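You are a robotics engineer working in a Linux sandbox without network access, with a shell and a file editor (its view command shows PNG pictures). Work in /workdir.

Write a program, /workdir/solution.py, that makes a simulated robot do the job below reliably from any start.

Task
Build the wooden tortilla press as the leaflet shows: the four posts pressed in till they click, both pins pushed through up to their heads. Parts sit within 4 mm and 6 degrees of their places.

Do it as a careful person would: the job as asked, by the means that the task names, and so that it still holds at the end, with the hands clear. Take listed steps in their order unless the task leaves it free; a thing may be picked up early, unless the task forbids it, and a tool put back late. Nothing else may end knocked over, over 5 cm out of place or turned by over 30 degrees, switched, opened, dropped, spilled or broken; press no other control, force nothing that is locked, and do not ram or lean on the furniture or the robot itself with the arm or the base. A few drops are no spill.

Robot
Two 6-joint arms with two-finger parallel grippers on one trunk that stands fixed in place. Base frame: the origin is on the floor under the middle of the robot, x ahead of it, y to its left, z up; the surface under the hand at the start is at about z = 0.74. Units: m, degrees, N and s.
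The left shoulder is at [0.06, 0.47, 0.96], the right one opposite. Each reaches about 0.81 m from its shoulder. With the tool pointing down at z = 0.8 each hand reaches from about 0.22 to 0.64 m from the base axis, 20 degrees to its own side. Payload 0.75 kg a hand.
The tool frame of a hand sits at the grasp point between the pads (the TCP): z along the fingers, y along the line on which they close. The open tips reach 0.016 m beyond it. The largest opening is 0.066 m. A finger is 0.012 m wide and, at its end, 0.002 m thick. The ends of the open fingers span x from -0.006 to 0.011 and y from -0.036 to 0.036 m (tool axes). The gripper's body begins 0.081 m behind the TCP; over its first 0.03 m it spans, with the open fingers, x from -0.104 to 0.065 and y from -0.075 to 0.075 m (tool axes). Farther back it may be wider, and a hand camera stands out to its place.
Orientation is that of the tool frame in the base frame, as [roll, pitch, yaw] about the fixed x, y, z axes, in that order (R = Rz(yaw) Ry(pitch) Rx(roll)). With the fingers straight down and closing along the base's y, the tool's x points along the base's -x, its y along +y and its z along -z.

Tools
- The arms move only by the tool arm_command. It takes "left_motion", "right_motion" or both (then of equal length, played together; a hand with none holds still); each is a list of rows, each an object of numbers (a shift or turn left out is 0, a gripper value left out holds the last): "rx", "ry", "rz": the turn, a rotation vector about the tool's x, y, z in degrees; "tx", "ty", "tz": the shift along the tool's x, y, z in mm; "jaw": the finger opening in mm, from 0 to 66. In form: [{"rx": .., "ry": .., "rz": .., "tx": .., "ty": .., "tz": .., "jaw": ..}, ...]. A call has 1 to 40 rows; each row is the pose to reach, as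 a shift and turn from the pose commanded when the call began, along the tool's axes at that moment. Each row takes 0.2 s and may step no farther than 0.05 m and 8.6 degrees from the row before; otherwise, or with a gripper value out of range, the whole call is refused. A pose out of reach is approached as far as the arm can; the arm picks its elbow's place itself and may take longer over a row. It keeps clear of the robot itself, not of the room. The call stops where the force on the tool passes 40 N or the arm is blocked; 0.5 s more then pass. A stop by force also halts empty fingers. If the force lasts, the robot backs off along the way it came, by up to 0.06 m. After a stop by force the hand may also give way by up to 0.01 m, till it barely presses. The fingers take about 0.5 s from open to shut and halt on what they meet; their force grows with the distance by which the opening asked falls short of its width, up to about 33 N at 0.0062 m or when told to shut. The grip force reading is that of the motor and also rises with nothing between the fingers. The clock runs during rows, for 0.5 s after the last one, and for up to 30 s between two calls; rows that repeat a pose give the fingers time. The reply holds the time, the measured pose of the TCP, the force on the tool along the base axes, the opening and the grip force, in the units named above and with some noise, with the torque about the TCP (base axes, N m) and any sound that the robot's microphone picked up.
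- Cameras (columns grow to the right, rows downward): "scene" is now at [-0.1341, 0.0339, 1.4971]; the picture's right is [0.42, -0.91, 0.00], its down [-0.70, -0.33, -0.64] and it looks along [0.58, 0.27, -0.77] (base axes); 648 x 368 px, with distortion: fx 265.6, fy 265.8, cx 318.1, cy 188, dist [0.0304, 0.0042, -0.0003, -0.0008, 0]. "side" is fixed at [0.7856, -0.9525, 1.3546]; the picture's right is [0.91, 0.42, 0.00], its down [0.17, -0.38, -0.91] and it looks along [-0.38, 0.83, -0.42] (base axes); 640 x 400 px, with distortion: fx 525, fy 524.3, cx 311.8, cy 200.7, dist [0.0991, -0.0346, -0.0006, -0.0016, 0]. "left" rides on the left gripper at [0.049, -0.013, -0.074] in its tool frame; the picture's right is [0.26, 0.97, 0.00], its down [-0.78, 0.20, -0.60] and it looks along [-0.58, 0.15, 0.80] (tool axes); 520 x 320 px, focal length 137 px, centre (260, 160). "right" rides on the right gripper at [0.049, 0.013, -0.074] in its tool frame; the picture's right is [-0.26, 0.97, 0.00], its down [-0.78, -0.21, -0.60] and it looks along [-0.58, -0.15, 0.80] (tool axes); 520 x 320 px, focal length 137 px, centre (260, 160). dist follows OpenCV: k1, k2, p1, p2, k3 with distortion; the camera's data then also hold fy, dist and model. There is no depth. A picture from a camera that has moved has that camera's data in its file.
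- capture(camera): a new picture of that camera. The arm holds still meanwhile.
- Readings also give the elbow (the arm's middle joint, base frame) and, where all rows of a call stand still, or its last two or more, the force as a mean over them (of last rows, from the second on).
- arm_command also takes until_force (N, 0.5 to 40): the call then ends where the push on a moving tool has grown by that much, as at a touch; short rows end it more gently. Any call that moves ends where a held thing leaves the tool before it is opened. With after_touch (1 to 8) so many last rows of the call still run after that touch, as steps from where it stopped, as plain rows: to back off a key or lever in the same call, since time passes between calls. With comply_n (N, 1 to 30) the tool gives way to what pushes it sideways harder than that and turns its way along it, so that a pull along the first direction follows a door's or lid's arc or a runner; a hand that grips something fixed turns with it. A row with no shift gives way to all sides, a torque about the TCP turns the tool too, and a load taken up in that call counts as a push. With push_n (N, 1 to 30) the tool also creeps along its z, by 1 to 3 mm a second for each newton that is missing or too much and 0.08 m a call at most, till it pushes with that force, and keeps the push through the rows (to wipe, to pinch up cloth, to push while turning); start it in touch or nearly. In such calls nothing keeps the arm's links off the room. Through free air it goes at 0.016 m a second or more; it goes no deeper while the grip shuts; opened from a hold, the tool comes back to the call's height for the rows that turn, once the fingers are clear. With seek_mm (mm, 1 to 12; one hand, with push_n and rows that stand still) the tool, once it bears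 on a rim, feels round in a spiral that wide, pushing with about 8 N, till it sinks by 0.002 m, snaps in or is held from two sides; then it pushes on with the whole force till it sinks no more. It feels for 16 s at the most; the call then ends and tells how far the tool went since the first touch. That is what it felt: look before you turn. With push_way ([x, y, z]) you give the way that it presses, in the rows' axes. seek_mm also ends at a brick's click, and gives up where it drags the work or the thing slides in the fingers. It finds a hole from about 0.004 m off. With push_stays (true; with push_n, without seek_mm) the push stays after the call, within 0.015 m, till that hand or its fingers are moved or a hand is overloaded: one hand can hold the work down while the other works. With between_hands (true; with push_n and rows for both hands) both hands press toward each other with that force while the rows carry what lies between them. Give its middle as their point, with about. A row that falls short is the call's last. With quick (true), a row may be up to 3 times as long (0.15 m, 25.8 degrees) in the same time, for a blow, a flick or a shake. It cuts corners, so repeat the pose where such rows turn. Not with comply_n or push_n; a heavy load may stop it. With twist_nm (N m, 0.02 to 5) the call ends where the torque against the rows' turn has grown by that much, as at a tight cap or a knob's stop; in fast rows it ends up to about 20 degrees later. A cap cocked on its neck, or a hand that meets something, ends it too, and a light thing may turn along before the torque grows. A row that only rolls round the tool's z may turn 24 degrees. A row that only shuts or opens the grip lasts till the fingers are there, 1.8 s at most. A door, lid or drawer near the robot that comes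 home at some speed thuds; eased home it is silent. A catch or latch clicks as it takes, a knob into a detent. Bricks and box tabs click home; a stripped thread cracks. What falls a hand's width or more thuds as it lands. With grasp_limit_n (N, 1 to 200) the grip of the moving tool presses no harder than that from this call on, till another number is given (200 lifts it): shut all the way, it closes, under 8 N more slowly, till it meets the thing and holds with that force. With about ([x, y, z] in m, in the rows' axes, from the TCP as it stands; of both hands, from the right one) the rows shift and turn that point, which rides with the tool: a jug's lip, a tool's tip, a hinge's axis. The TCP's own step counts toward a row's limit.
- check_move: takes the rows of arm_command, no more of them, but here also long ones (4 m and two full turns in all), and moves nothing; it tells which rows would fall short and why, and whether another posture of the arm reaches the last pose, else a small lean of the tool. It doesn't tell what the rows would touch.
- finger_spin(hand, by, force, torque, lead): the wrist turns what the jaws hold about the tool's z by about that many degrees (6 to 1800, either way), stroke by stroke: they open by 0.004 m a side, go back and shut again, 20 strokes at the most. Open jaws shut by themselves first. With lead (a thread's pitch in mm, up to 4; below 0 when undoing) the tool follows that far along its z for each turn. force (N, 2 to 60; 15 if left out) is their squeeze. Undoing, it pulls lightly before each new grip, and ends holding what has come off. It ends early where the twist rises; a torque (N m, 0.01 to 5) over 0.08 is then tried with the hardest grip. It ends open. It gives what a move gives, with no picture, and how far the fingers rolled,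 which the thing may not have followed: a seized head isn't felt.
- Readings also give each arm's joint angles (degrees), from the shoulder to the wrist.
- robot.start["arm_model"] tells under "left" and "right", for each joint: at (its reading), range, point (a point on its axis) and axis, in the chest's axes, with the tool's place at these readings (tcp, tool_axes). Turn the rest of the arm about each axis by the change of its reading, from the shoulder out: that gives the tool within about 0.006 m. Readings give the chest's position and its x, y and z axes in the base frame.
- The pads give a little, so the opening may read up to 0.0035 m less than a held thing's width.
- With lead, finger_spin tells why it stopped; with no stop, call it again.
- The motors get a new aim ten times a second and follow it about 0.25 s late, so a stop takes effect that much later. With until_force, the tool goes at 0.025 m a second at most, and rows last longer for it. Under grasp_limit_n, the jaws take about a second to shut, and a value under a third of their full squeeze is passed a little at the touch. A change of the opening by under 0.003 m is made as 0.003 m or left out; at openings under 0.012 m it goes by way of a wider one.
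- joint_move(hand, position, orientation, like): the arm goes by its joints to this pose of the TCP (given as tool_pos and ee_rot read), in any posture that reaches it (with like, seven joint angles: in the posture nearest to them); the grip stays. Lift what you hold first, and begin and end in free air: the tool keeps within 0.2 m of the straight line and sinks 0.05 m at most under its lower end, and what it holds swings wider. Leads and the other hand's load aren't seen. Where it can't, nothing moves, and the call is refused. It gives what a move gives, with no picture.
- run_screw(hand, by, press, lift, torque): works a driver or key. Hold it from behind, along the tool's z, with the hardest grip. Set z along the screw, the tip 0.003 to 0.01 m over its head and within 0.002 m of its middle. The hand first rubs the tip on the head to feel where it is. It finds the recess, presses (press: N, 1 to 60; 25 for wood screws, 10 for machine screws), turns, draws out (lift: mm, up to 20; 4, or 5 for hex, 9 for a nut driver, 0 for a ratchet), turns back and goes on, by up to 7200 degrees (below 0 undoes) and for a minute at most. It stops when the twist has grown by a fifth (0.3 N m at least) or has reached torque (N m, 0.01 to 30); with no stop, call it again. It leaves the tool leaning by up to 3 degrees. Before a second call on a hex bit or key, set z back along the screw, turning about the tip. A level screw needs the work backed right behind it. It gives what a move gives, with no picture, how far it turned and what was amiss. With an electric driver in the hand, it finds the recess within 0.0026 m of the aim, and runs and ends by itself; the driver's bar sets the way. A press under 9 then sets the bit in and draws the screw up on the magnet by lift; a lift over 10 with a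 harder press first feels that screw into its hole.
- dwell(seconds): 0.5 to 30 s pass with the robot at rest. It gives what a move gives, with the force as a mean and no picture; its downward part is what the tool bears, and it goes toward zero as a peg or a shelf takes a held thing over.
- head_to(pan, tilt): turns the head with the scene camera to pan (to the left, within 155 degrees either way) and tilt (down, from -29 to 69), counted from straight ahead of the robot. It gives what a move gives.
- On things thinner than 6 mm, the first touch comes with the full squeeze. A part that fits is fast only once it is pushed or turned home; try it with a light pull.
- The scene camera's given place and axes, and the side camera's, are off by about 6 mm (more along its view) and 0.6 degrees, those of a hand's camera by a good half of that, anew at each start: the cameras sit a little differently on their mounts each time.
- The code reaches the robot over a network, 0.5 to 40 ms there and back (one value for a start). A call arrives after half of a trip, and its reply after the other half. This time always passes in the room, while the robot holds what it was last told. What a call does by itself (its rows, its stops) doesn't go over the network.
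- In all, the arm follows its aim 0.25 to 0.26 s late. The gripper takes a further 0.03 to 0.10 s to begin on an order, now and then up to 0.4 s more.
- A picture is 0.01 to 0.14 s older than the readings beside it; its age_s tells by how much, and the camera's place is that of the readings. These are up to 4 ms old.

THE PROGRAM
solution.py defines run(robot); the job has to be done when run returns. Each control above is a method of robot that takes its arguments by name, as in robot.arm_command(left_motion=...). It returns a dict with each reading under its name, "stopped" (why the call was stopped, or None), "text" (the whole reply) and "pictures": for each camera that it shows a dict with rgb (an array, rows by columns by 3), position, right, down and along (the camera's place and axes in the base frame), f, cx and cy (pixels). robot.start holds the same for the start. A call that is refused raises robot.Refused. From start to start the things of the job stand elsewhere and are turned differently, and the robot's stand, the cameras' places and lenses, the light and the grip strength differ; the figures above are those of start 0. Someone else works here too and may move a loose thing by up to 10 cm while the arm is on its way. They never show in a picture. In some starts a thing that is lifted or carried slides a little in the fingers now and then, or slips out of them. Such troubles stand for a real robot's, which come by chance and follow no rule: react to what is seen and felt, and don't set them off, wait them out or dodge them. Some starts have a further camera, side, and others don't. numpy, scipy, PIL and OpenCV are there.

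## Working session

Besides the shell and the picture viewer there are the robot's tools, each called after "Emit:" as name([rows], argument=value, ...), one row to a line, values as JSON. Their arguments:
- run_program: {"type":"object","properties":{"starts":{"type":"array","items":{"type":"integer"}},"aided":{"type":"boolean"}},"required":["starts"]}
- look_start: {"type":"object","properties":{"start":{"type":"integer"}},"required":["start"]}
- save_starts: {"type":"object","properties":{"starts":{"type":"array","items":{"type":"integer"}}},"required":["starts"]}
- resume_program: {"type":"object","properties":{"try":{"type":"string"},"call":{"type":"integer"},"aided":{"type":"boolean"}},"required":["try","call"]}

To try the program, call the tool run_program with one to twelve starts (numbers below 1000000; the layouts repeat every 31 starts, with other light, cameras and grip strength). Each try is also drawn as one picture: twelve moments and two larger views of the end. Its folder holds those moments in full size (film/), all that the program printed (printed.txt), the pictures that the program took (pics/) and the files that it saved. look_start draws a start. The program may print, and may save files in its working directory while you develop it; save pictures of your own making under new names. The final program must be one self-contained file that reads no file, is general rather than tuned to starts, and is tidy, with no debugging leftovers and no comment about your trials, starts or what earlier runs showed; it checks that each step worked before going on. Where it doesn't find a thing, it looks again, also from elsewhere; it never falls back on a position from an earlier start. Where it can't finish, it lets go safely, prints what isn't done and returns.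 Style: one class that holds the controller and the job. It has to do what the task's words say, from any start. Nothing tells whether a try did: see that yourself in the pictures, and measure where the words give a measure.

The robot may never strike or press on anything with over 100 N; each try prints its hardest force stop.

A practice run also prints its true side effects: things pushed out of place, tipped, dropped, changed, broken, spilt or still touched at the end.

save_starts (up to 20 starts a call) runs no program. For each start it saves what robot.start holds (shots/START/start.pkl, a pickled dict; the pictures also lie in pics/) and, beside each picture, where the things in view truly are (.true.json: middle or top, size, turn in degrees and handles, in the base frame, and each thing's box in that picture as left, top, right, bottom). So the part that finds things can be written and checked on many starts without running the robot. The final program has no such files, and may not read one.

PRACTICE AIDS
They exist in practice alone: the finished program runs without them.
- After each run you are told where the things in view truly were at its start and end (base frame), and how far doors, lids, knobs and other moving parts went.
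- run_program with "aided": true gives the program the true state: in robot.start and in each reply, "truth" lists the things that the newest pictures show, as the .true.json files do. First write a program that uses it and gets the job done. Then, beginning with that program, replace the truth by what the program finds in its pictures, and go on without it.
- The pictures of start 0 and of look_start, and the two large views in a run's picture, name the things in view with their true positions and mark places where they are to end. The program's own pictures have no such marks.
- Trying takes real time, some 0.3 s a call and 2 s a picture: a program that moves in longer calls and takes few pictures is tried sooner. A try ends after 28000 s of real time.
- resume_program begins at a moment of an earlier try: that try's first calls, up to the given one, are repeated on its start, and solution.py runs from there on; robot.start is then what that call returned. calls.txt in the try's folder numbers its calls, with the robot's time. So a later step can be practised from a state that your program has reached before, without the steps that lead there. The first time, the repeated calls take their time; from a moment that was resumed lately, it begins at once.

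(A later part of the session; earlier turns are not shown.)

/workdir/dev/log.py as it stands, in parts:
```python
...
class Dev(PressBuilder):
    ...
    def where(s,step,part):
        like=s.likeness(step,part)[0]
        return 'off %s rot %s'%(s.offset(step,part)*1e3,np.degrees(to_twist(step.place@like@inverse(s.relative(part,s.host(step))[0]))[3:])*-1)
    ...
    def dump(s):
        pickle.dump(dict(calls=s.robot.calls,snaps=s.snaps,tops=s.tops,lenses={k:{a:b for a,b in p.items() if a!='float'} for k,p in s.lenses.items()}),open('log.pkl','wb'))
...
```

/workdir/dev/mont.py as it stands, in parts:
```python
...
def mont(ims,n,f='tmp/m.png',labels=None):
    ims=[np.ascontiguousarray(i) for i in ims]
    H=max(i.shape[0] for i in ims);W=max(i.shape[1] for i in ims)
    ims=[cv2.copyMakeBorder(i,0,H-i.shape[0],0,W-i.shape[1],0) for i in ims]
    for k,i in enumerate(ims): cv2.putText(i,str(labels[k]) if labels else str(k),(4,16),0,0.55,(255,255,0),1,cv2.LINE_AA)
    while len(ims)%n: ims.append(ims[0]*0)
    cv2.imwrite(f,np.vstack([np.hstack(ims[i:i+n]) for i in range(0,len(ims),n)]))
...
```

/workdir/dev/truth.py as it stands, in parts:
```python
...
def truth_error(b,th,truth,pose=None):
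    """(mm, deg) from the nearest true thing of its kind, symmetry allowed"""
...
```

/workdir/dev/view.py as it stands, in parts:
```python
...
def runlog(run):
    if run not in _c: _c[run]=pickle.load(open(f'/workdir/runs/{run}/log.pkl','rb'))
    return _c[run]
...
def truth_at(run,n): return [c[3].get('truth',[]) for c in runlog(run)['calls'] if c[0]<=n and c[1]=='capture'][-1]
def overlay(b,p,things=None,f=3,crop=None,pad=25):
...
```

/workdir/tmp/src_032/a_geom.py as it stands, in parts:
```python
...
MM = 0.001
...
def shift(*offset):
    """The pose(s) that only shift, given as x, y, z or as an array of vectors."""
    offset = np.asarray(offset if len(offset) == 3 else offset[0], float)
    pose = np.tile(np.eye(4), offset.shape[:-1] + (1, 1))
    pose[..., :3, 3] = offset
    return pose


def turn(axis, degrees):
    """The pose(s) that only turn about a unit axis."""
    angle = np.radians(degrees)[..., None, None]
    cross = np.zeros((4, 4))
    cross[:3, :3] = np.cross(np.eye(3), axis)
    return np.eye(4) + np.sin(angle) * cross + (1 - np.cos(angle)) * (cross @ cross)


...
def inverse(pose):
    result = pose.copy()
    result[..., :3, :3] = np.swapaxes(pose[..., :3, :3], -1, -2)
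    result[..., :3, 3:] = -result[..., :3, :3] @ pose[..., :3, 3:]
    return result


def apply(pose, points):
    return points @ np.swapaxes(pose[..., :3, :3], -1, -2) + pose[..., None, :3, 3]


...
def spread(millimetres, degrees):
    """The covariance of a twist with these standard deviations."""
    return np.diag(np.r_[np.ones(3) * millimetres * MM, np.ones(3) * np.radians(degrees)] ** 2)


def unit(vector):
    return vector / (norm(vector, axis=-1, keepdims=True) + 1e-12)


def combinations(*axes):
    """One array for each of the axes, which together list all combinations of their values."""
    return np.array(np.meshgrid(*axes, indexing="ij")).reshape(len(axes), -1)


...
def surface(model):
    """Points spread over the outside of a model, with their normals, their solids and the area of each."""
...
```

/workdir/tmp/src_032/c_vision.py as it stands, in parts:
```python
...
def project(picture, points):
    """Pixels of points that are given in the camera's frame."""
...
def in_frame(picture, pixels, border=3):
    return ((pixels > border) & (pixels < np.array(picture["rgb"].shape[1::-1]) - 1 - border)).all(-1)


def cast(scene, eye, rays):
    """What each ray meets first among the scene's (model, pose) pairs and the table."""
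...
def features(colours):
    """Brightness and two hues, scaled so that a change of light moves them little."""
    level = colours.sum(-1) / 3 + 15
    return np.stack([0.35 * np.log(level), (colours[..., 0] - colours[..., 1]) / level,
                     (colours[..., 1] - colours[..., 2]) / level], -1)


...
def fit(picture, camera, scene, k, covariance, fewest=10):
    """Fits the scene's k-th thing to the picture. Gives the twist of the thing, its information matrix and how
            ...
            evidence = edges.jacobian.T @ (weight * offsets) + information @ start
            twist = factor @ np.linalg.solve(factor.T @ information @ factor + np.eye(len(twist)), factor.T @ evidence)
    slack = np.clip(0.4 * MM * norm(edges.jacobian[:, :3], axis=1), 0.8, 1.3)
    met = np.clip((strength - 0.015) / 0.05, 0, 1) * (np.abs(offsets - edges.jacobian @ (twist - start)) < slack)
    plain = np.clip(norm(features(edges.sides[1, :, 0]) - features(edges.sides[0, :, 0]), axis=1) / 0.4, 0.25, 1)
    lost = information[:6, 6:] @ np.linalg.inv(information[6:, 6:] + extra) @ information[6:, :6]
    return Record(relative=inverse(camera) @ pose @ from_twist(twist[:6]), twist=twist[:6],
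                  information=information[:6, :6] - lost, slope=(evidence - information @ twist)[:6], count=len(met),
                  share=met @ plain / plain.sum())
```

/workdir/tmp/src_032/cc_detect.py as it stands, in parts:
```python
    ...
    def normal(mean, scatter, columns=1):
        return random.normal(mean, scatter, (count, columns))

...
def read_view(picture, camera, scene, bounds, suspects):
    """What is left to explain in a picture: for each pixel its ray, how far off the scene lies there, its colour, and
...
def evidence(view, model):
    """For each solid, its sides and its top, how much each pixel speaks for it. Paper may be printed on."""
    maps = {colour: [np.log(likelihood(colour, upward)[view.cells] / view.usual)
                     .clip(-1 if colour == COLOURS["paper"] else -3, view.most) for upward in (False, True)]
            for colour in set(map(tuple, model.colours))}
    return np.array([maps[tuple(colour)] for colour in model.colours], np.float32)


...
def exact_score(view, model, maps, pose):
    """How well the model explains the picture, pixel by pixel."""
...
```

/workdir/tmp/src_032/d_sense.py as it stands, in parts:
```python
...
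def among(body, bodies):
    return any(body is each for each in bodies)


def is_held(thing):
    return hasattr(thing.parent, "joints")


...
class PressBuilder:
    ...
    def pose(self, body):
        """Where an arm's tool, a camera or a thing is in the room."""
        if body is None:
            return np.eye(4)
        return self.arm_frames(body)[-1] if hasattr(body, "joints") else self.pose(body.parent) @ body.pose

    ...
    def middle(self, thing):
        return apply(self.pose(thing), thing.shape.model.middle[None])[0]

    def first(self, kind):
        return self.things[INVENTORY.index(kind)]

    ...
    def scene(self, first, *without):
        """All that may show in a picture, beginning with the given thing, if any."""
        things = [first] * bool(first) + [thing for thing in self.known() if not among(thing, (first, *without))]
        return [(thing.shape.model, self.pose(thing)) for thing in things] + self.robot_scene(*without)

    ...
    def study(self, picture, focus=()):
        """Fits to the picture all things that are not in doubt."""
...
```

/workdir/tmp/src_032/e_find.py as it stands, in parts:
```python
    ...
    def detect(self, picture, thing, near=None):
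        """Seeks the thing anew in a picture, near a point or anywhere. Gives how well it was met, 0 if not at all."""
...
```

```bash
cd /workdir && cat > tmp/fl.py <<'EOF'
from dev.view import *
ims=[];labs=[]
for a in sys.argv[1:]:
    run,n=a.split(':');b,p,foc=at(run,int(n));t=b.first('block');near=b.middle(t)
    if not is_held(t) and not foc:
        b.study(p);sh=b.detect(p,t,near)
    else: b.study(p,foc);sh=t.seen
    ims.append(overlay(b,p,[t],4,(100,80)));labs.append('%s %.2f [%.0f %.0f]'%(a[4:],sh,*truth_error(b,t,truth_at(run,int(n)))))
mont(ims,3,labels=labs)
EOF
./py tmp/fl.py 035_start14:238 035_start14:240 035_start14:251 035_start16:44 035_start16:54 035_start16:66 035_start14:263 035_start24:269 035_start18:43; cat dev/mont.py
```

```text
import cv2,numpy as np
def mont(ims,n,f='tmp/m.png',labels=None):
    ims=[np.ascontiguousarray(i) for i in ims]
    H=max(i.shape[0] for i in ims);W=max(i.shape[1] for i in ims)
    ims=[cv2.copyMakeBorder(i,0,H-i.shape[0],0,W-i.shape[1],0) for i in ims]
    for k,i in enumerate(ims): cv2.putText(i,str(labels[k]) if labels else str(k),(4,16),0,0.55,(255,255,0),1,cv2.LINE_AA)
    while len(ims)%n: ims.append(ims[0]*0)
    cv2.imwrite(f,np.vstack([np.hstack(ims[i:i+n]) for i in range(0,len(ims),n)]))
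def scatter(x,y,c=None,w=330,h=300,xl=None,yl=None,grid=(1,.25)):
    x,y=np.array(x),np.array(y);xl=xl or (x.min()-.1,x.max()+.1);yl=yl or (np.percentile(y,1)-.1,np.percentile(y,99)+.1);im=np.zeros((h,w,3),np.uint8)
    X=lambda v:int((v-xl[0])/(xl[1]-xl[0])*w);Y=lambda v:int(h-(v-yl[0])/(yl[1]-yl[0])*h)
    for g in range(-60,61):
        col=(130,)*3 if g==0 else (55,)*3;cv2.line(im,(X(g*grid[0]),0),(X(g*grid[0]),h),col);cv2.line(im,(0,Y(g*grid[1])),(w,Y(g*grid[1])),col)
    c=np.zeros(len(x)) if c is None else np.array(c,float);c=(c-c.min())/(np.ptp(c)+1e-9);cm=cv2.applyColorMap((40+c*200).astype(np.uint8)[:,None],cv2.COLORMAP_JET)[:,0]
    for a,b,k in zip(x,y,cm): cv2.circle(im,(X(a),Y(b)),2,k.tolist(),-1)
    return im
```

View /workdir/tmp/m.png

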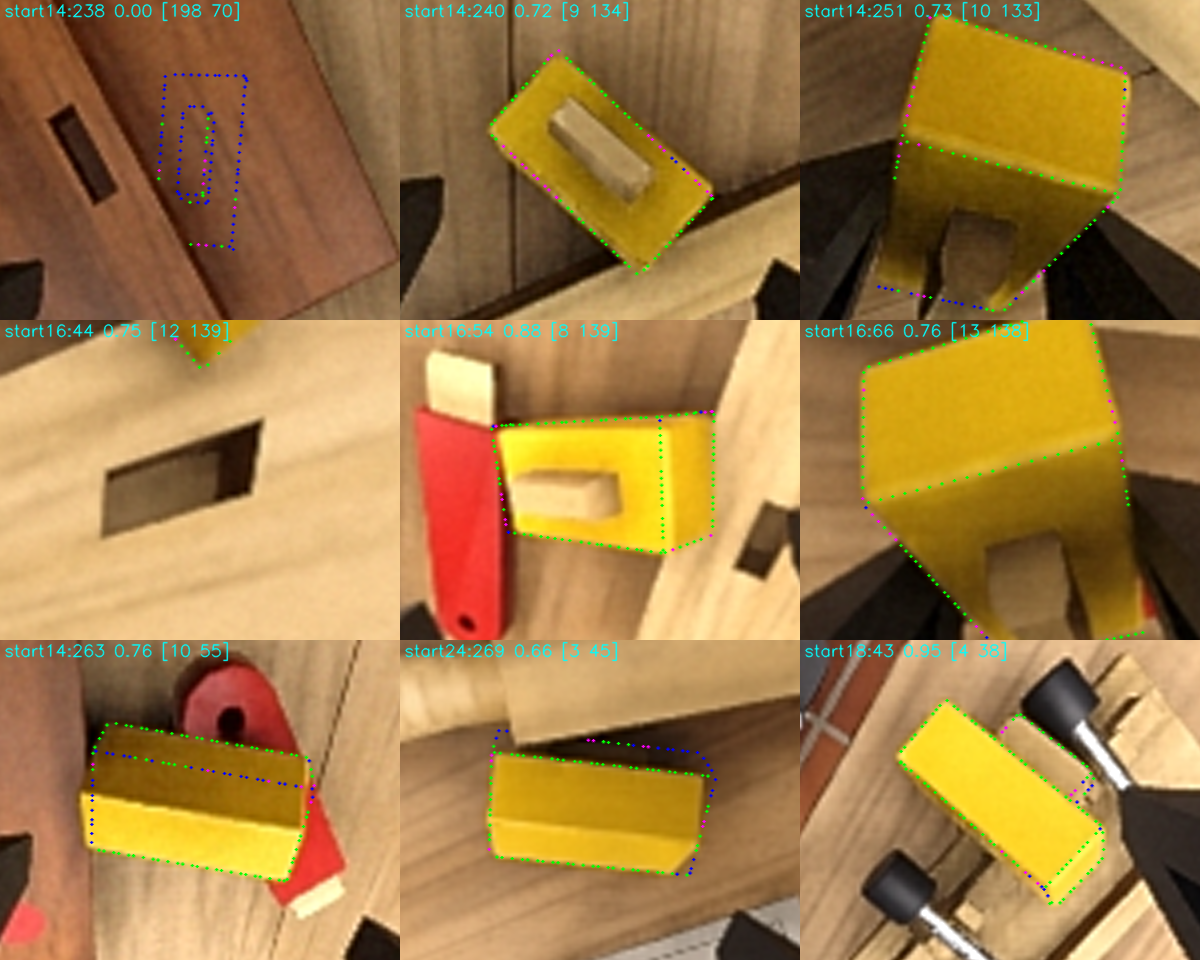

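```bash
cd /workdir && ls -d runs/0{17,18,19,20,23,25,27,31}_* | wc -l; for f in runs/0{17,18,19,20,23,25,27,31}_*/log.txt; do grep -H -B6 "SETBACK.*slipped" $f | grep -E "pick |hand_over|approach|enter|press|slide|!!|SETBACK" | cut -c6-230 | sed 's/log.txt//' ; done | cut -c1-210 | head -70; grep -h Setback runs/03[23]_*/printed.txt | sort | uniq -c | cut -c1-140
```

```text
84
017_start8/-167   258 hand_over left tall post 
017_start8/-168   259    !! arm_command stopped in row 1 (left hand): the held thing left the tool; the commanded pose is now the measured one []
017_start8/:168   259 SETBACK the tall post has slipped @ carry_out > fetch > hand_over > travel > travel_to > follow > play > command > order
018_start0/-116   225 pick short post left
018_start0/-126   240    !! arm_command stopped in row 6 (left hand): the held thing left the tool; the commanded pose is now the measured one []
018_start0/:126   240 SETBACK the short post has slipped @ carry_out > fetch > pick_up > pick > glide > follow > play > command > order
020_start46/-373   568 pick lever left
020_start46/-383   585    !! arm_command stopped in row 6 (left hand): the held thing left the tool; the commanded pose is now the measured one []
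020_start46/:383   585 SETBACK the lever has slipped @ carry_out > fetch > pick_up > pick > glide > follow > play > command > order
023_start72/-143   249 pick tall post right
023_start72/-155   286    !! arm_command stopped in row 5 (right hand): the held thing left the tool; the commanded pose is now the measured one []
023_start72/:155   286 SETBACK the tall post has slipped @ carry_out > insert > fetch > pick_up > pick > glide > follow > play > command > order
023_start90/-154   301 hand_over right tall post 
023_start90/-155   303    !! arm_command stopped in row 1 (right hand): the held thing left the tool; the commanded pose is now the measured one []
023_start90/:155   303 SETBACK the tall post has slipped @ carry_out > insert > fetch > hand_over > travel > travel_to > follow > play > command > order
023_start90/-395   626 approach left lever
023_start90/-396   628    !! arm_command stopped in row 5 (left hand): the held thing left the tool; the commanded pose is now the measured one []
023_start90/:396   628 SETBACK the lever has slipped @ carry_out > insert > approach > travel > travel_to > follow > play > command > order
025_start129/-211   358 hand_over right tall post 
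025_start129/-212   361    !! arm_command stopped in row 4 (right hand): the held thing left the tool; the commanded pose is now the measured one []
025_start129/:212   361 SETBACK the tall post has slipped @ carry_out > insert > fetch > hand_over > travel > travel_to > follow > play > command > order
025_start143/-189   320 pick tall post left
025_start143/-198   335    !! arm_command stopped in row 6 (left hand): the held thing left the tool; the commanded pose is now the measured one []
025_start143/:198   335 SETBACK the tall post has slipped @ carry_out > insert > fetch > pick_up > pick > glide > follow > play > command > order
025_start143/-279   440 approach left top plate
025_start143/-280   442    !! arm_command stopped in row 6 (left hand): the held thing left the tool; the commanded pose is now the measured one ['heard: thud']
025_start143/:280   442 SETBACK the plate has slipped @ carry_out > insert > approach > travel > travel_to > follow > play > command > order
025_start143/-297   463 approach left top plate
025_start143/-298   466    !! arm_command stopped in row 9 (left hand): the held thing left the tool; the commanded pose is now the measured one ['heard: thud']
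025_start143/:298   466 SETBACK the plate has slipped @ carry_out > insert > approach > travel > travel_to > follow > play > command > order
025_start147/-140   230 pick tall post right
025_start147/-150   258    !! arm_command stopped in row 6 (right hand): the held thing left the tool; the commanded pose is now the measured one []
025_start147/:150   258 SETBACK the tall post has slipped @ carry_out > insert > fetch > pick_up > pick > glide > follow > play > command > order
027_start167/-437   640 approach left top plate
027_start167/-438   643    !! arm_command stopped in row 9 (left hand): the held thing left the tool; the commanded pose is now the measured one []
027_start167/:438   643 SETBACK the plate has slipped @ carry_out > insert > approach > travel > travel_to > follow > play > command > order
031_start199/-350   509    !! arm_command stopped in row 7 (left hand): the held thing left the tool; the commanded pose is now the measured one []
031_start199/:350   509 SETBACK the block has slipped @ carry_out > insert > fetch > pick_up > pick > glide > follow > play > command > order
031_start207/-473   725 approach left lever
031_start207/-474   727    !! arm_command stopped in row 4 (left hand): the held thing left the tool; the commanded pose is now the measured one []
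031_start207/:474   727 SETBACK the lever has slipped @ carry_out > insert > approach > travel > travel_to > follow > play > command > order
      1 Setback at the green post 1: short post not where expected.
      1 Setback at the green post 2: the arm fell short of its path.
      1 Setback at the lever: a pose is out of reach.
      1 Setback at the lever: lever not where expected.
      1 Setback at the lever: stopped in row 4 (left hand): the force on the tool passed its limit at 42 N (the readings are from after the 
      1 Setback at the lever: stopped in row 7 (left hand): the force on the tool passed its limit at 52 N (the readings are from after the 
      1 Setback at the lever: the lever has not stayed in its place.
      3 Setback at the lever: the lever is nowhere to be seen.
      1 Setback at the pressure block: block not where expected.
      1 Setback at the pressure block: the block has slipped.
      2 Setback at the red post 1: tall post not where expected.
      1 Setback at the red post 1: the tall post has slipped.
      1 Setback at the red post 2: no room to grip the tall post.
```

```bash
cd /workdir && nproc && cat > tmp/tw.py <<'EOF'
from dev.view import *
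from multiprocessing import Pool
TW=shift(0,0,.011)@turn(X,180)@shift(0,0,-.011)
def one(a):
    run,n=a
    try: b,p,foc=at(run,n)
    except Exception as e: return None
    t=b.first('block')
    if not among(t,foc): return None
    b.study(p,foc)
    if not t.seen: return None
    t0=time.process_time()
    view=read_view(p,b.pose(p['camera']),b.scene(None,t),b.table,[(t.shape.model,b.pose(t))]);maps=evidence(view,t.shape.model)
    s=[exact_score(view,t.shape.model,maps,b.pose(t)@k) for k in(np.eye(4),TW)]
    t0=time.process_time()-t0
    tr=truth_at(run,n);e=[truth_error(b,t,tr,b.pose(t)@k) for k in(np.eye(4),TW)]
    return run,n,is_held(t),t.seen,s,e,t0
if __name__=='__main__':
    jobs=[(r,n) for r in sys.argv[1:] for n,s in runlog(r)['snaps'].items() if s[1]]
    R=[r for r in Pool(4).map(one,jobs) if r];pickle.dump(R,open('tmp/tw.pkl','wb'))
    print(len(R),'cpu',np.mean([r[-1] for r in R]))
    R.sort(key=lambda r:-(r[4][1]-r[4][0]))
    for r in R[:32]: print(r[0],r[1],r[2],'%.2f'%r[3],'own %.0f twin-own %.0f'%(r[4][0],r[4][1]-r[4][0]),np.array(r[5]).round().ravel())
    print(np.percentile([r[4][1]-r[4][0] for r in R],[5,25,50,75,95]))
EOF
./py tmp/tw.py 035_start{14,16,18,20,23,24}
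```

```text
2
162 cpu 0.5487449005925927
035_start16 66 True 0.76 own 5835 twin-own 1032 [ 13. 138.   2.  11.]
035_start20 260 False 0.78 own 7350 twin-own 820 [999 999 999 999]
035_start14 251 True 0.73 own 1107 twin-own 715 [ 10. 133.   3.   2.]
035_start20 258 False 0.82 own 5916 twin-own 639 [999 999 999 999]
035_start16 203 False 0.91 own 12173 twin-own 611 [  2.   2.  14. 178.]
035_start16 158 False 0.90 own 7943 twin-own 601 [  1.   2.  13. 178.]
035_start16 167 True 0.78 own 15538 twin-own 593 [  1.   2.  13. 178.]
035_start16 180 False 0.91 own 6179 twin-own 512 [999 999 999 999]
035_start20 157 False 0.89 own 4054 twin-own 505 [  2.   2.  12. 178.]
035_start16 289 False 0.92 own 10249 twin-own 501 [  1.   2.  13. 178.]
035_start20 239 False 0.89 own 8113 twin-own 496 [999 999 999 999]
035_start16 201 False 0.88 own 8442 twin-own 423 [  2.   2.  14. 178.]
035_start14 220 False 0.83 own 7705 twin-own 419 [999 999 999 999]
035_start20 237 False 0.80 own 5512 twin-own 407 [999 999 999 999]
035_start16 160 False 0.87 own 10585 twin-own 405 [  1.   2.  13. 178.]
035_start16 109 False 0.84 own 6441 twin-own 404 [  3.   2.  14. 178.]
035_start20 115 False 0.92 own 7768 twin-own 378 [  1.   3.  12. 178.]
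035_start16 298 True 0.90 own 13757 twin-own 357 [  1.   2.  13. 178.]
035_start20 133 False 0.86 own 6019 twin-own 355 [  1.   1.  12. 179.]
035_start16 287 False 0.90 own 6818 twin-own 345 [  1.   3.  13. 178.]
035_start24 66 False 0.90 own 6989 twin-own 343 [999 999 999 999]
035_start24 222 False 0.86 own 5200 twin-own 340 [999 999 999 999]
035_start16 182 False 0.92 own 8744 twin-own 294 [999 999 999 999]
035_start20 159 False 0.89 own 5932 twin-own 272 [  2.   2.  13. 179.]
035_start24 243 False 0.89 own 3697 twin-own 230 [  4.   2.  14. 178.]
035_start14 148 False 0.89 own 1744 twin-own 219 [  2.   2.  14. 178.]
035_start24 75 True 0.91 own 14978 twin-own 212 [  3.   1.  14. 177.]
035_start14 218 False 0.89 own 5602 twin-own 193 [999 999 999 999]
035_start14 96 False 0.84 own 5416 twin-own 185 [  2.   1.  13. 179.]
035_start20 136 False 0.91 own 8328 twin-own 179 [  1.   1.  12. 179.]
035_start24 68 False 0.93 own 10782 twin-own 177 [999 999 999 999]
035_start20 117 False 0.77 own 11376 twin-own 142 [  1.   2.  12. 178.]
[-4294.7 -2316.7 -1499.8   -99.    504.3]
```

```bash
cd /workdir && cat > tmp/fl2.py <<'EOF'
from dev.view import *
ims=[];labs=[]
for a in sys.argv[1:]:
    run,n=a.split(':');b,p,foc=at(run,int(n));t=b.first('block');b.study(p,foc)
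    view=read_view(p,b.pose(p['camera']),b.scene(None,t),b.table,[(t.shape.model,b.pose(t))]);maps=evidence(view,t.shape.model)
    ims.append(overlay(b,p,[t],3,(100,80)));labs.append(a[4:])
    hit=cast([(t.shape.model,b.pose(t))],view.camera[:3,3],view.rays);up=(hit.normal[:,2]>.3).astype(int);ar=np.arange(len(up))
    for k in (0,1):
        q=dict(p,rgb=np.repeat(((maps[k,up,ar]+3)*42).reshape(320,520,1),3,2).astype(np.uint8));q['float']=p['float'];ims.append(overlay(b,q,[t],3,(100,80)));labs.append(['yellow','pine'][k])
    m=(hit.thing==0)&(hit.solid==1);print(a,m.sum(),np.median(p['rgb'].reshape(-1,3)[m],0),np.median(p['rgb'].reshape(-1,3)[(hit.thing==0)&(hit.solid==0)],0),[maps[k,up,ar][m].mean().round(1) for k in(0,1)])
mont(ims,6,labels=labs)
EOF
./py tmp/fl2.py 035_start16:203 035_start16:158 035_start16:167 035_start20:157 035_start20:260 035_start14:220
```

```text
035_start16:203 983 [211. 172. 111.] [236. 191.  60.] [np.float32(2.2), np.float32(1.5)]
035_start16:158 554 [239. 199. 132.] [252. 206.  65.] [np.float32(2.9), np.float32(1.9)]
035_start16:167 1412 [194. 158.  97.] [238. 191.  53.] [np.float32(2.7), np.float32(2.3)]
035_start20:157 402 [202. 166. 109.] [211. 170.  40.] [np.float32(2.7), np.float32(1.5)]
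035_start20:260 675 [185. 151.  98.] [204. 164.  44.] [np.float32(2.5), np.float32(1.3)]
035_start14:220 570 [255. 248. 187.] [254. 246. 129.] [np.float32(2.5), np.float32(1.8)]
```

```bash
cd /workdir && cat > tmp/e.py <<'EOF'
from dev.sub import *
sub("share=met @ plain / plain.sum())","share=met @ plain / plain.sum(), balance=(2 * met - 1) @ plain)")
EOF
./py tmp/e.py; cat > tmp/tw.py <<'EOF'
from dev.view import *
from multiprocessing import Pool
TW=shift(0,0,.011)@turn(X,180)@shift(0,0,-.011)
def one(a):
    run,n=a
    try: b,p,foc=at(run,n)
    except Exception as e: return None
    t=b.first('block')
    if not among(t,foc): return None
    b.study(p,foc)
    if not t.seen: return None
    t0=time.process_time();s=[];cam=p['camera']
    for k in (np.eye(4),TW):
        sc=b.scene(t);sc[0]=(sc[0][0],sc[0][1]@k)
        r=fit(p,b.pose(cam),sc,0,spread(0.6,1));s.append((r.balance,r.share,r.count) if r else (0,0,0))
    t0=time.process_time()-t0
    tr=truth_at(run,n);e=[truth_error(b,t,tr,b.pose(t)@k) for k in(np.eye(4),TW)]
    return run,n,is_held(t),t.seen,np.array(s),e,t0
if __name__=='__main__':
    jobs=[(r,n) for r in sys.argv[1:] for n,s in runlog(r)['snaps'].items() if s[1]]
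    R=[r for r in Pool(2).map(one,jobs) if r];pickle.dump(R,open('tmp/tw.pkl','wb'))
    print(len(R),'cpu',np.mean([r[-1] for r in R]))
    d=lambda r:r[4][1,0]-r[4][0,0]
    R.sort(key=lambda r:-d(r))
    for r in R[:24]: print(r[0],r[1],r[2],'%.2f'%r[3],'twin-own %.0f'%d(r),r[4].ravel(),np.array(r[5]).round().ravel())
    print(np.percentile([d(r) for r in R],[5,25,50,75,95]))
    print('wrong:',[(r[0][-2:],r[1],round(d(r))) for r in R if r[5][0][1]>90 and r[5][0][1]<999])
EOF
./py tmp/tw.py 035_start{14,16,18,20,23,24}
```

```text
162 cpu 0.03045617897530862
035_start18 121 False 0.84 twin-own 12 [ 92.6   0.8 170.  104.3   1.  124. ] [  6.   1.  14. 179.]
035_start24 230 True 0.76 twin-own 7 [ 79.3   0.7 194.   86.8   0.9 118. ] [  4.   1.  14. 179.]
035_start18 145 False 0.73 twin-own 7 [ 44.9   0.7 141.   51.9   0.7 148. ] [ 4.  1. 13.  1.]
035_start16 56 False 0.78 twin-own 6 [ 52.5   0.8 112.   58.2   0.7 160. ] [  9. 139.   3.  13.]
035_start14 245 False 0.62 twin-own 5 [ 29.2   0.6 117.   34.7   0.6 164. ] [ 10. 135.   2.   3.]
035_start18 143 False 0.81 twin-own 5 [ 63.8   0.8 138.   69.2   0.8 144. ] [ 4.  0. 13.  0.]
035_start14 179 True 0.75 twin-own 3 [ 82.1   0.7 192.   85.2   1.  106. ] [  2.   2.  14. 178.]
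035_start20 237 False 0.80 twin-own 2 [ 97.    0.8 167.   98.7   1.   99. ] [999 999 999 999]
035_start18 49 False 0.84 twin-own 0 [ 64.8   0.8 143.   65.2   0.8 148. ] [ 4. 38. 11. 38.]
035_start24 252 True 0.79 twin-own -0 [ 89.6   0.8 215.   89.6   0.8 161. ] [  5.   1.  14. 179.]
035_start14 251 True 0.73 twin-own -1 [ 58.4   0.8 109.   57.3   0.7 165. ] [ 10. 133.   3.   2.]
035_start20 47 False 0.68 twin-own -2 [ 29.1   0.7 143.   27.    0.6 155. ] [ 1.  4. 12. 84.]
035_start14 129 True 0.79 twin-own -4 [114.3   0.8 215.  110.7   0.9 158. ] [  2.   2.  13. 179.]
035_start16 201 False 0.88 twin-own -5 [113.8   0.8 170.  109.    1.  111. ] [  2.   2.  14. 178.]
035_start16 137 False 0.81 twin-own -5 [106.    0.8 202.  101.    0.9 135. ] [999 999 999 999]
035_start16 227 False 0.85 twin-own -6 [ 85.1   0.8 144.   79.3   0.8 143. ] [ 2.  2. 11.  2.]
035_start16 66 True 0.76 twin-own -6 [ 55.1   0.8 120.   49.2   0.7 173. ] [ 13. 138.   2.  11.]
035_start20 258 False 0.82 twin-own -7 [ 97.6   0.8 164.   91.1   1.  108. ] [999 999 999 999]
035_start16 135 False 0.83 twin-own -7 [107.8   0.8 184.  101.    1.  123. ] [999 999 999 999]
035_start20 133 False 0.86 twin-own -7 [107.6   0.8 170.  100.1   1.  115. ] [  1.   1.  12. 179.]
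035_start24 197 False 0.86 twin-own -8 [102.3   0.8 174.   94.6   0.9 117. ] [  4.   2.  14. 178.]
035_start24 101 False 0.82 twin-own -8 [ 75.    0.8 133.   66.9   0.8 129. ] [ 3.  1. 15.  1.]
035_start24 224 False 0.81 twin-own -8 [111.6   0.8 205.  103.3   0.9 127. ] [999 999 999 999]
035_start20 184 False 0.79 twin-own -9 [ 64.3   0.8 163.   55.1   0.7 151. ] [ 2.  1. 11.  1.]
[-68.8 -43.2 -27.4 -16.3   0.4]
wrong: [('16', 56, 6), ('14', 245, 5), ('14', 251, -1), ('16', 66, -6), ('16', 58, -9), ('14', 243, -10)]
```

```bash
cd /workdir && cat > tmp/e.py <<'EOF'
from dev.sub import *
sub("share=met @ plain / plain.sum(), balance=(2 * met - 1) @ plain)","share=met @ plain / plain.sum())")
EOF
./py tmp/e.py; cat > tmp/tw.py <<'EOF'
from dev.view import *
from multiprocessing import Pool
TW=shift(0,0,.011)@turn(X,180)@shift(0,0,-.011)
def pale(picture,camera,scene,shape):
    (model,pose),eye=scene[0],camera[:3,3]
    poses=np.array([pose,pose@TW]);points=apply(poses,shape.surface.points).reshape(-1,3)
    own=apply(inverse(camera),points);pixels=project(picture,own);keep=in_frame(picture,pixels)&(own[:,2]>.01)
    hits=[cast([(model,each)]+scene[1:],eye,unit(points[keep]-eye)) for each in poses]
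    a,b=(np.where(h.thing==0,h.solid,-1) for h in hits)
    u,v=pixels[keep].round().astype(int).T;hue=features(picture['rgb'][v,u].astype(float))[:,2]
    ref=np.median(hue[(a==0)&(b==0)]) if ((a==0)&(b==0)).any() else np.nan
    return [x for m in ((a==1)&(b==0),(a==0)&(b==1)) for x in (m.sum(),np.median(hue[m])/ref if m.any() else np.nan)]+[ref]
def one(a):
    run,n=a
    try: b,p,foc=at(run,n)
    except Exception as e: return None
    t=b.first('block')
    if not among(t,foc): return None
    b.study(p,foc)
    if not t.seen: return None
    t0=time.process_time();s=pale(p,b.pose(p['camera']),b.scene(t),t.shape)
    t0=time.process_time()-t0
    tr=truth_at(run,n);e=[truth_error(b,t,tr,b.pose(t)@k) for k in(np.eye(4),TW)]
    return run,n,is_held(t),t.seen,np.array(s),e,t0
if __name__=='__main__':
    jobs=[(r,n) for r in sys.argv[1:] for n,s in runlog(r)['snaps'].items() if s[1]]
    R=[r for r in Pool(2).map(one,jobs) if r];pickle.dump(R,open('tmp/tw.pkl','wb'))
    print(len(R),'cpu',np.mean([r[-1] for r in R]))
    print('twin tenon region, palest first')
    for r in sorted([r for r in R if r[4][2]>0],key=lambda r:r[4][3])[:20]: print(r[0],r[1],r[2],'%.2f'%r[3],r[4].round(2).tolist(),np.array(r[5]).round().ravel())
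    print('own tenon region, yellowest first')
    for r in sorted([r for r in R if r[4][0]>0],key=lambda r:-r[4][1])[:14]: print(r[0],r[1],r[2],'%.2f'%r[3],r[4].round(2).tolist(),np.array(r[5]).round().ravel())
    print('own',np.percentile([r[4][1] for r in R if r[4][0]>20],[0,5,50,95,100]).round(2).tolist())
EOF
./py tmp/tw.py 035_start{14,16,18,20,23,24}
```

```text
162 cpu 0.005291561123456866
twin tenon region, palest first
035_start14 289 True 0.69 [0.0, nan, 55.0, 0.16, 0.85] [ 7. 24. 17. 32.]
035_start16 56 False 0.78 [0.0, nan, 158.0, 0.43, 0.91] [  9. 139.   3.  13.]
035_start16 58 False 0.80 [0.0, nan, 149.0, 0.43, 0.92] [ 10. 139.   2.  11.]
035_start14 243 False 0.74 [0.0, nan, 139.0, 0.45, 0.92] [ 10. 135.   2.   3.]
035_start20 53 True 0.78 [0.0, nan, 58.0, 0.45, 1.0] [ 2.  1. 14. 80.]
035_start14 245 False 0.62 [0.0, nan, 141.0, 0.47, 0.93] [ 10. 135.   2.   3.]
035_start16 66 True 0.76 [0.0, nan, 140.0, 0.48, 0.87] [ 13. 138.   2.  11.]
035_start14 251 True 0.73 [0.0, nan, 123.0, 0.49, 0.87] [ 10. 133.   3.   2.]
035_start18 58 True 0.87 [0.0, nan, 53.0, 0.52, 0.83] [ 3. 37. 12. 37.]
035_start20 45 False 0.67 [0.0, nan, 55.0, 0.53, 0.99] [ 1.  4. 13. 84.]
035_start18 49 False 0.84 [0.0, nan, 53.0, 0.54, 0.82] [ 4. 38. 11. 38.]
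035_start20 47 False 0.68 [0.0, nan, 58.0, 0.56, 0.99] [ 1.  4. 12. 84.]
035_start14 280 False 0.68 [0.0, nan, 55.0, 0.6, 0.83] [ 2. 24. 13. 37.]
035_start14 278 False 0.77 [0.0, nan, 54.0, 0.62, 0.81] [ 1. 24. 12. 37.]
035_start18 46 False 0.76 [0.0, nan, 49.0, 0.63, 0.82] [ 4. 38. 11. 38.]
035_start16 233 True 0.84 [0.0, nan, 50.0, 0.73, 0.71] [ 2.  2. 10.  2.]
035_start14 55 True 0.83 [0.0, nan, 76.0, 0.74, 0.96] [ 1.  3. 11. 82.]
035_start18 102 True 0.73 [0.0, nan, 51.0, 0.8, 0.5] [ 6.  1. 10.  1.]
035_start16 227 False 0.85 [0.0, nan, 47.0, 0.83, 0.69] [ 2.  2. 11.  2.]
035_start24 89 False 0.85 [0.0, nan, 78.0, 0.89, 0.96] [ 4.  3. 15. 85.]
own tenon region, yellowest first
035_start24 101 False 0.82 [51.0, 1.01, 0.0, nan, 0.63] [ 3.  1. 15.  1.]
035_start24 103 False 0.79 [50.0, 0.97, 0.0, nan, 0.69] [ 3.  1. 15.  1.]
035_start23 44 False 0.84 [66.0, 0.84, 0.0, nan, 0.89] [ 6.  3. 17. 85.]
035_start24 110 True 0.77 [53.0, 0.71, 0.0, nan, 0.7] [ 3.  0. 15.  0.]
035_start20 211 False 0.93 [45.0, 0.63, 0.0, nan, 0.77] [ 2.  1. 11.  1.]
035_start14 170 False 0.90 [149.0, 0.61, 0.0, nan, 0.7] [999 999 999 999]
035_start24 222 False 0.86 [148.0, 0.6, 0.0, nan, 0.67] [999 999 999 999]
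035_start24 230 True 0.76 [162.0, 0.6, 0.0, nan, 0.72] [  4.   1.  14. 179.]
035_start14 179 True 0.75 [161.0, 0.6, 0.0, nan, 0.78] [  2.   2.  14. 178.]
035_start14 167 False 0.89 [146.0, 0.59, 0.0, nan, 0.64] [999 999 999 999]
035_start14 118 False 0.89 [179.0, 0.59, 0.0, nan, 0.72] [  2.   3.  13. 178.]
035_start14 129 True 0.79 [206.0, 0.58, 0.0, nan, 0.79] [  2.   2.  13. 179.]
035_start14 120 False 0.90 [181.0, 0.55, 0.0, nan, 0.73] [  2.   2.  13. 178.]
035_start16 121 True 0.82 [178.0, 0.55, 0.0, nan, 0.72] [  2.   0.  13. 178.]
own [0.3, 0.34, 0.45, 0.61, 1.01]
```

```bash
cd /workdir && sed -i 's/mont(ims,3,labels=labs)/mont(ims,4,labels=labs)/; s/overlay(b,p,\[t\],4,(100,80))/overlay(b,p,[t],3,(110,90))/' tmp/fl.py && ./py tmp/fl.py 035_start14:{289,280,55} 035_start20:{53,45} 035_start18:{58,49,102} 035_start16:233 035_start24:{101,110} 035_start23:44
```

```text
(no output)
```

View /workdir/tmp/m.png

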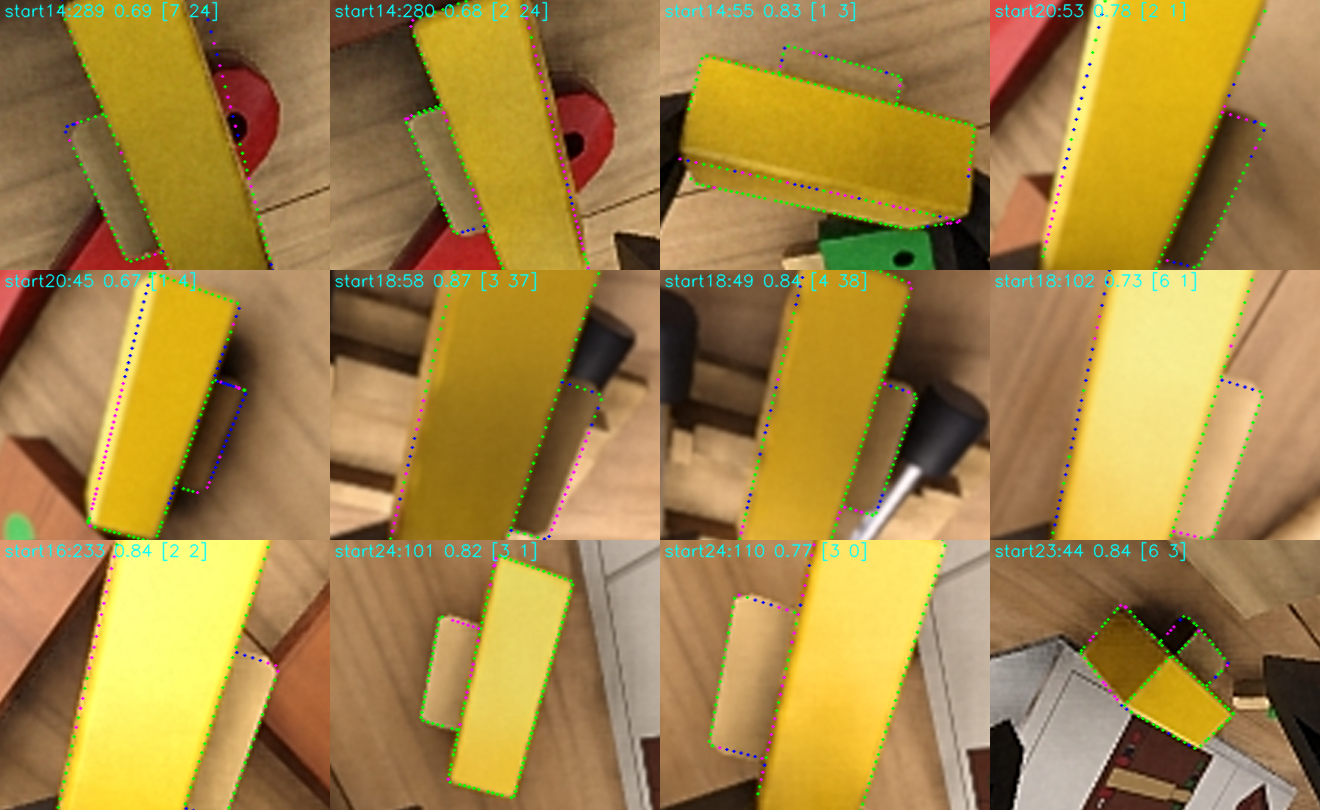

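```bash
cd /workdir && cat > tmp/tw.py <<'EOF'
from dev.view import *
from multiprocessing import Pool
TW=shift(0,0,.011)@turn(X,180)@shift(0,0,-.011)
def pale(picture,camera,scene):
    pose,eye=scene[0][1],camera[:3,3]
    side=unit(apply(inverse(pose),eye[None])[0]-0.011*Z)[2]
    x,y=combinations(range(-27,28,2),range(-12,13,2))
    points=apply(pose,np.c_[x,y,0*x+22*(side>0)]*MM);pixels=project(picture,apply(inverse(camera),points))
    shows=in_frame(picture,pixels)&(cast(scene,eye,unit(points-eye)).thing==0)
    u,v=pixels[shows].round().astype(int).T;hue=features(picture['rgb'][v,u].astype(float))[:,2]
    mid=((np.abs(x)<13)&(np.abs(y)<3))[shows]
    face=unit(eye-points.mean(0))@pose[:3,2]
    return face,mid.sum(),shows.sum(),np.median(hue[mid])/np.percentile(hue,80) if mid.any() else np.nan
def one(a):
    run,n=a
    try: b,p,foc=at(run,n)
    except Exception as e: return None
    t=b.first('block')
    if not among(t,foc): return None
    b.study(p,foc)
    if not t.seen: return None
    s=pale(p,b.pose(p['camera']),b.scene(t))
    tr=truth_at(run,n);e=[truth_error(b,t,tr,b.pose(t)@k) for k in(np.eye(4),TW)]
    return run,n,is_held(t),t.seen,np.array(s),e
if __name__=='__main__':
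    jobs=[(r,n) for r in sys.argv[1:] for n,s in runlog(r)['snaps'].items() if s[1]]
    R=[r for r in Pool(2).map(one,jobs) if r];pickle.dump(R,open('tmp/tw.pkl','wb'))
    pr=lambda r:print(r[0],r[1],r[2],'%.2f'%r[3],r[4].round(2).tolist(),np.array(r[5]).round().ravel())
    A=sorted([r for r in R if r[4][0]>.3 and r[4][1]>5],key=lambda r:r[4][3]);print('top',len(A));[pr(r) for r in A[:12]]
    A=sorted([r for r in R if r[4][0]<-.3 and r[4][1]>5],key=lambda r:-r[4][3]);print('bottom',len(A));[pr(r) for r in A[:8]]
EOF
./py tmp/tw.py 035_start{14,16,18,20,23,24}
```

```text
top 27
035_start16 56 False 0.78 [0.64, 36.0, 364.0, 0.36] [  9. 139.   3.  13.]
035_start14 243 False 0.74 [0.6, 36.0, 364.0, 0.39] [ 10. 135.   2.   3.]
035_start16 58 False 0.80 [0.55, 36.0, 364.0, 0.41] [ 10. 139.   2.  11.]
035_start14 245 False 0.62 [0.52, 36.0, 364.0, 0.46] [ 10. 135.   2.   3.]
035_start16 66 True 0.76 [0.45, 36.0, 364.0, 0.48] [ 13. 138.   2.  11.]
035_start14 251 True 0.73 [0.39, 36.0, 364.0, 0.48] [ 10. 133.   3.   2.]
035_start24 24 False 0.97 [0.89, 36.0, 364.0, 0.91] [  3.   1.  11. 179.]
035_start23 31 True 0.87 [0.8, 36.0, 364.0, 0.92] [  4.   2.  12. 178.]
035_start23 22 False 0.98 [0.92, 36.0, 364.0, 0.93] [  4.   1.  11. 179.]
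035_start24 30 True 0.97 [0.83, 36.0, 364.0, 0.93] [  3.   1.  11. 179.]
035_start23 24 False 0.92 [0.9, 36.0, 364.0, 0.94] [  4.   1.  11. 179.]
035_start24 22 False 0.97 [0.92, 36.0, 364.0, 0.94] [  3.   1.  11. 179.]
bottom 87
035_start14 120 False 0.90 [-0.9, 36.0, 354.0, 0.65] [  2.   2.  13. 178.]
035_start14 118 False 0.89 [-0.92, 36.0, 355.0, 0.64] [  2.   3.  13. 178.]
035_start14 129 True 0.79 [-0.83, 36.0, 364.0, 0.62] [  2.   2.  13. 179.]
035_start24 243 False 0.89 [-0.79, 36.0, 364.0, 0.51] [  4.   2.  14. 178.]
035_start18 180 True 0.74 [-0.35, 36.0, 364.0, 0.51] [ 5.  2. 14.  2.]
035_start24 245 False 0.79 [-0.73, 36.0, 364.0, 0.48] [  4.   2.  14. 178.]
035_start14 179 True 0.75 [-0.84, 36.0, 364.0, 0.46] [  2.   2.  14. 178.]
035_start24 209 True 0.89 [-0.86, 36.0, 364.0, 0.46] [  3.   1.  14. 177.]
```

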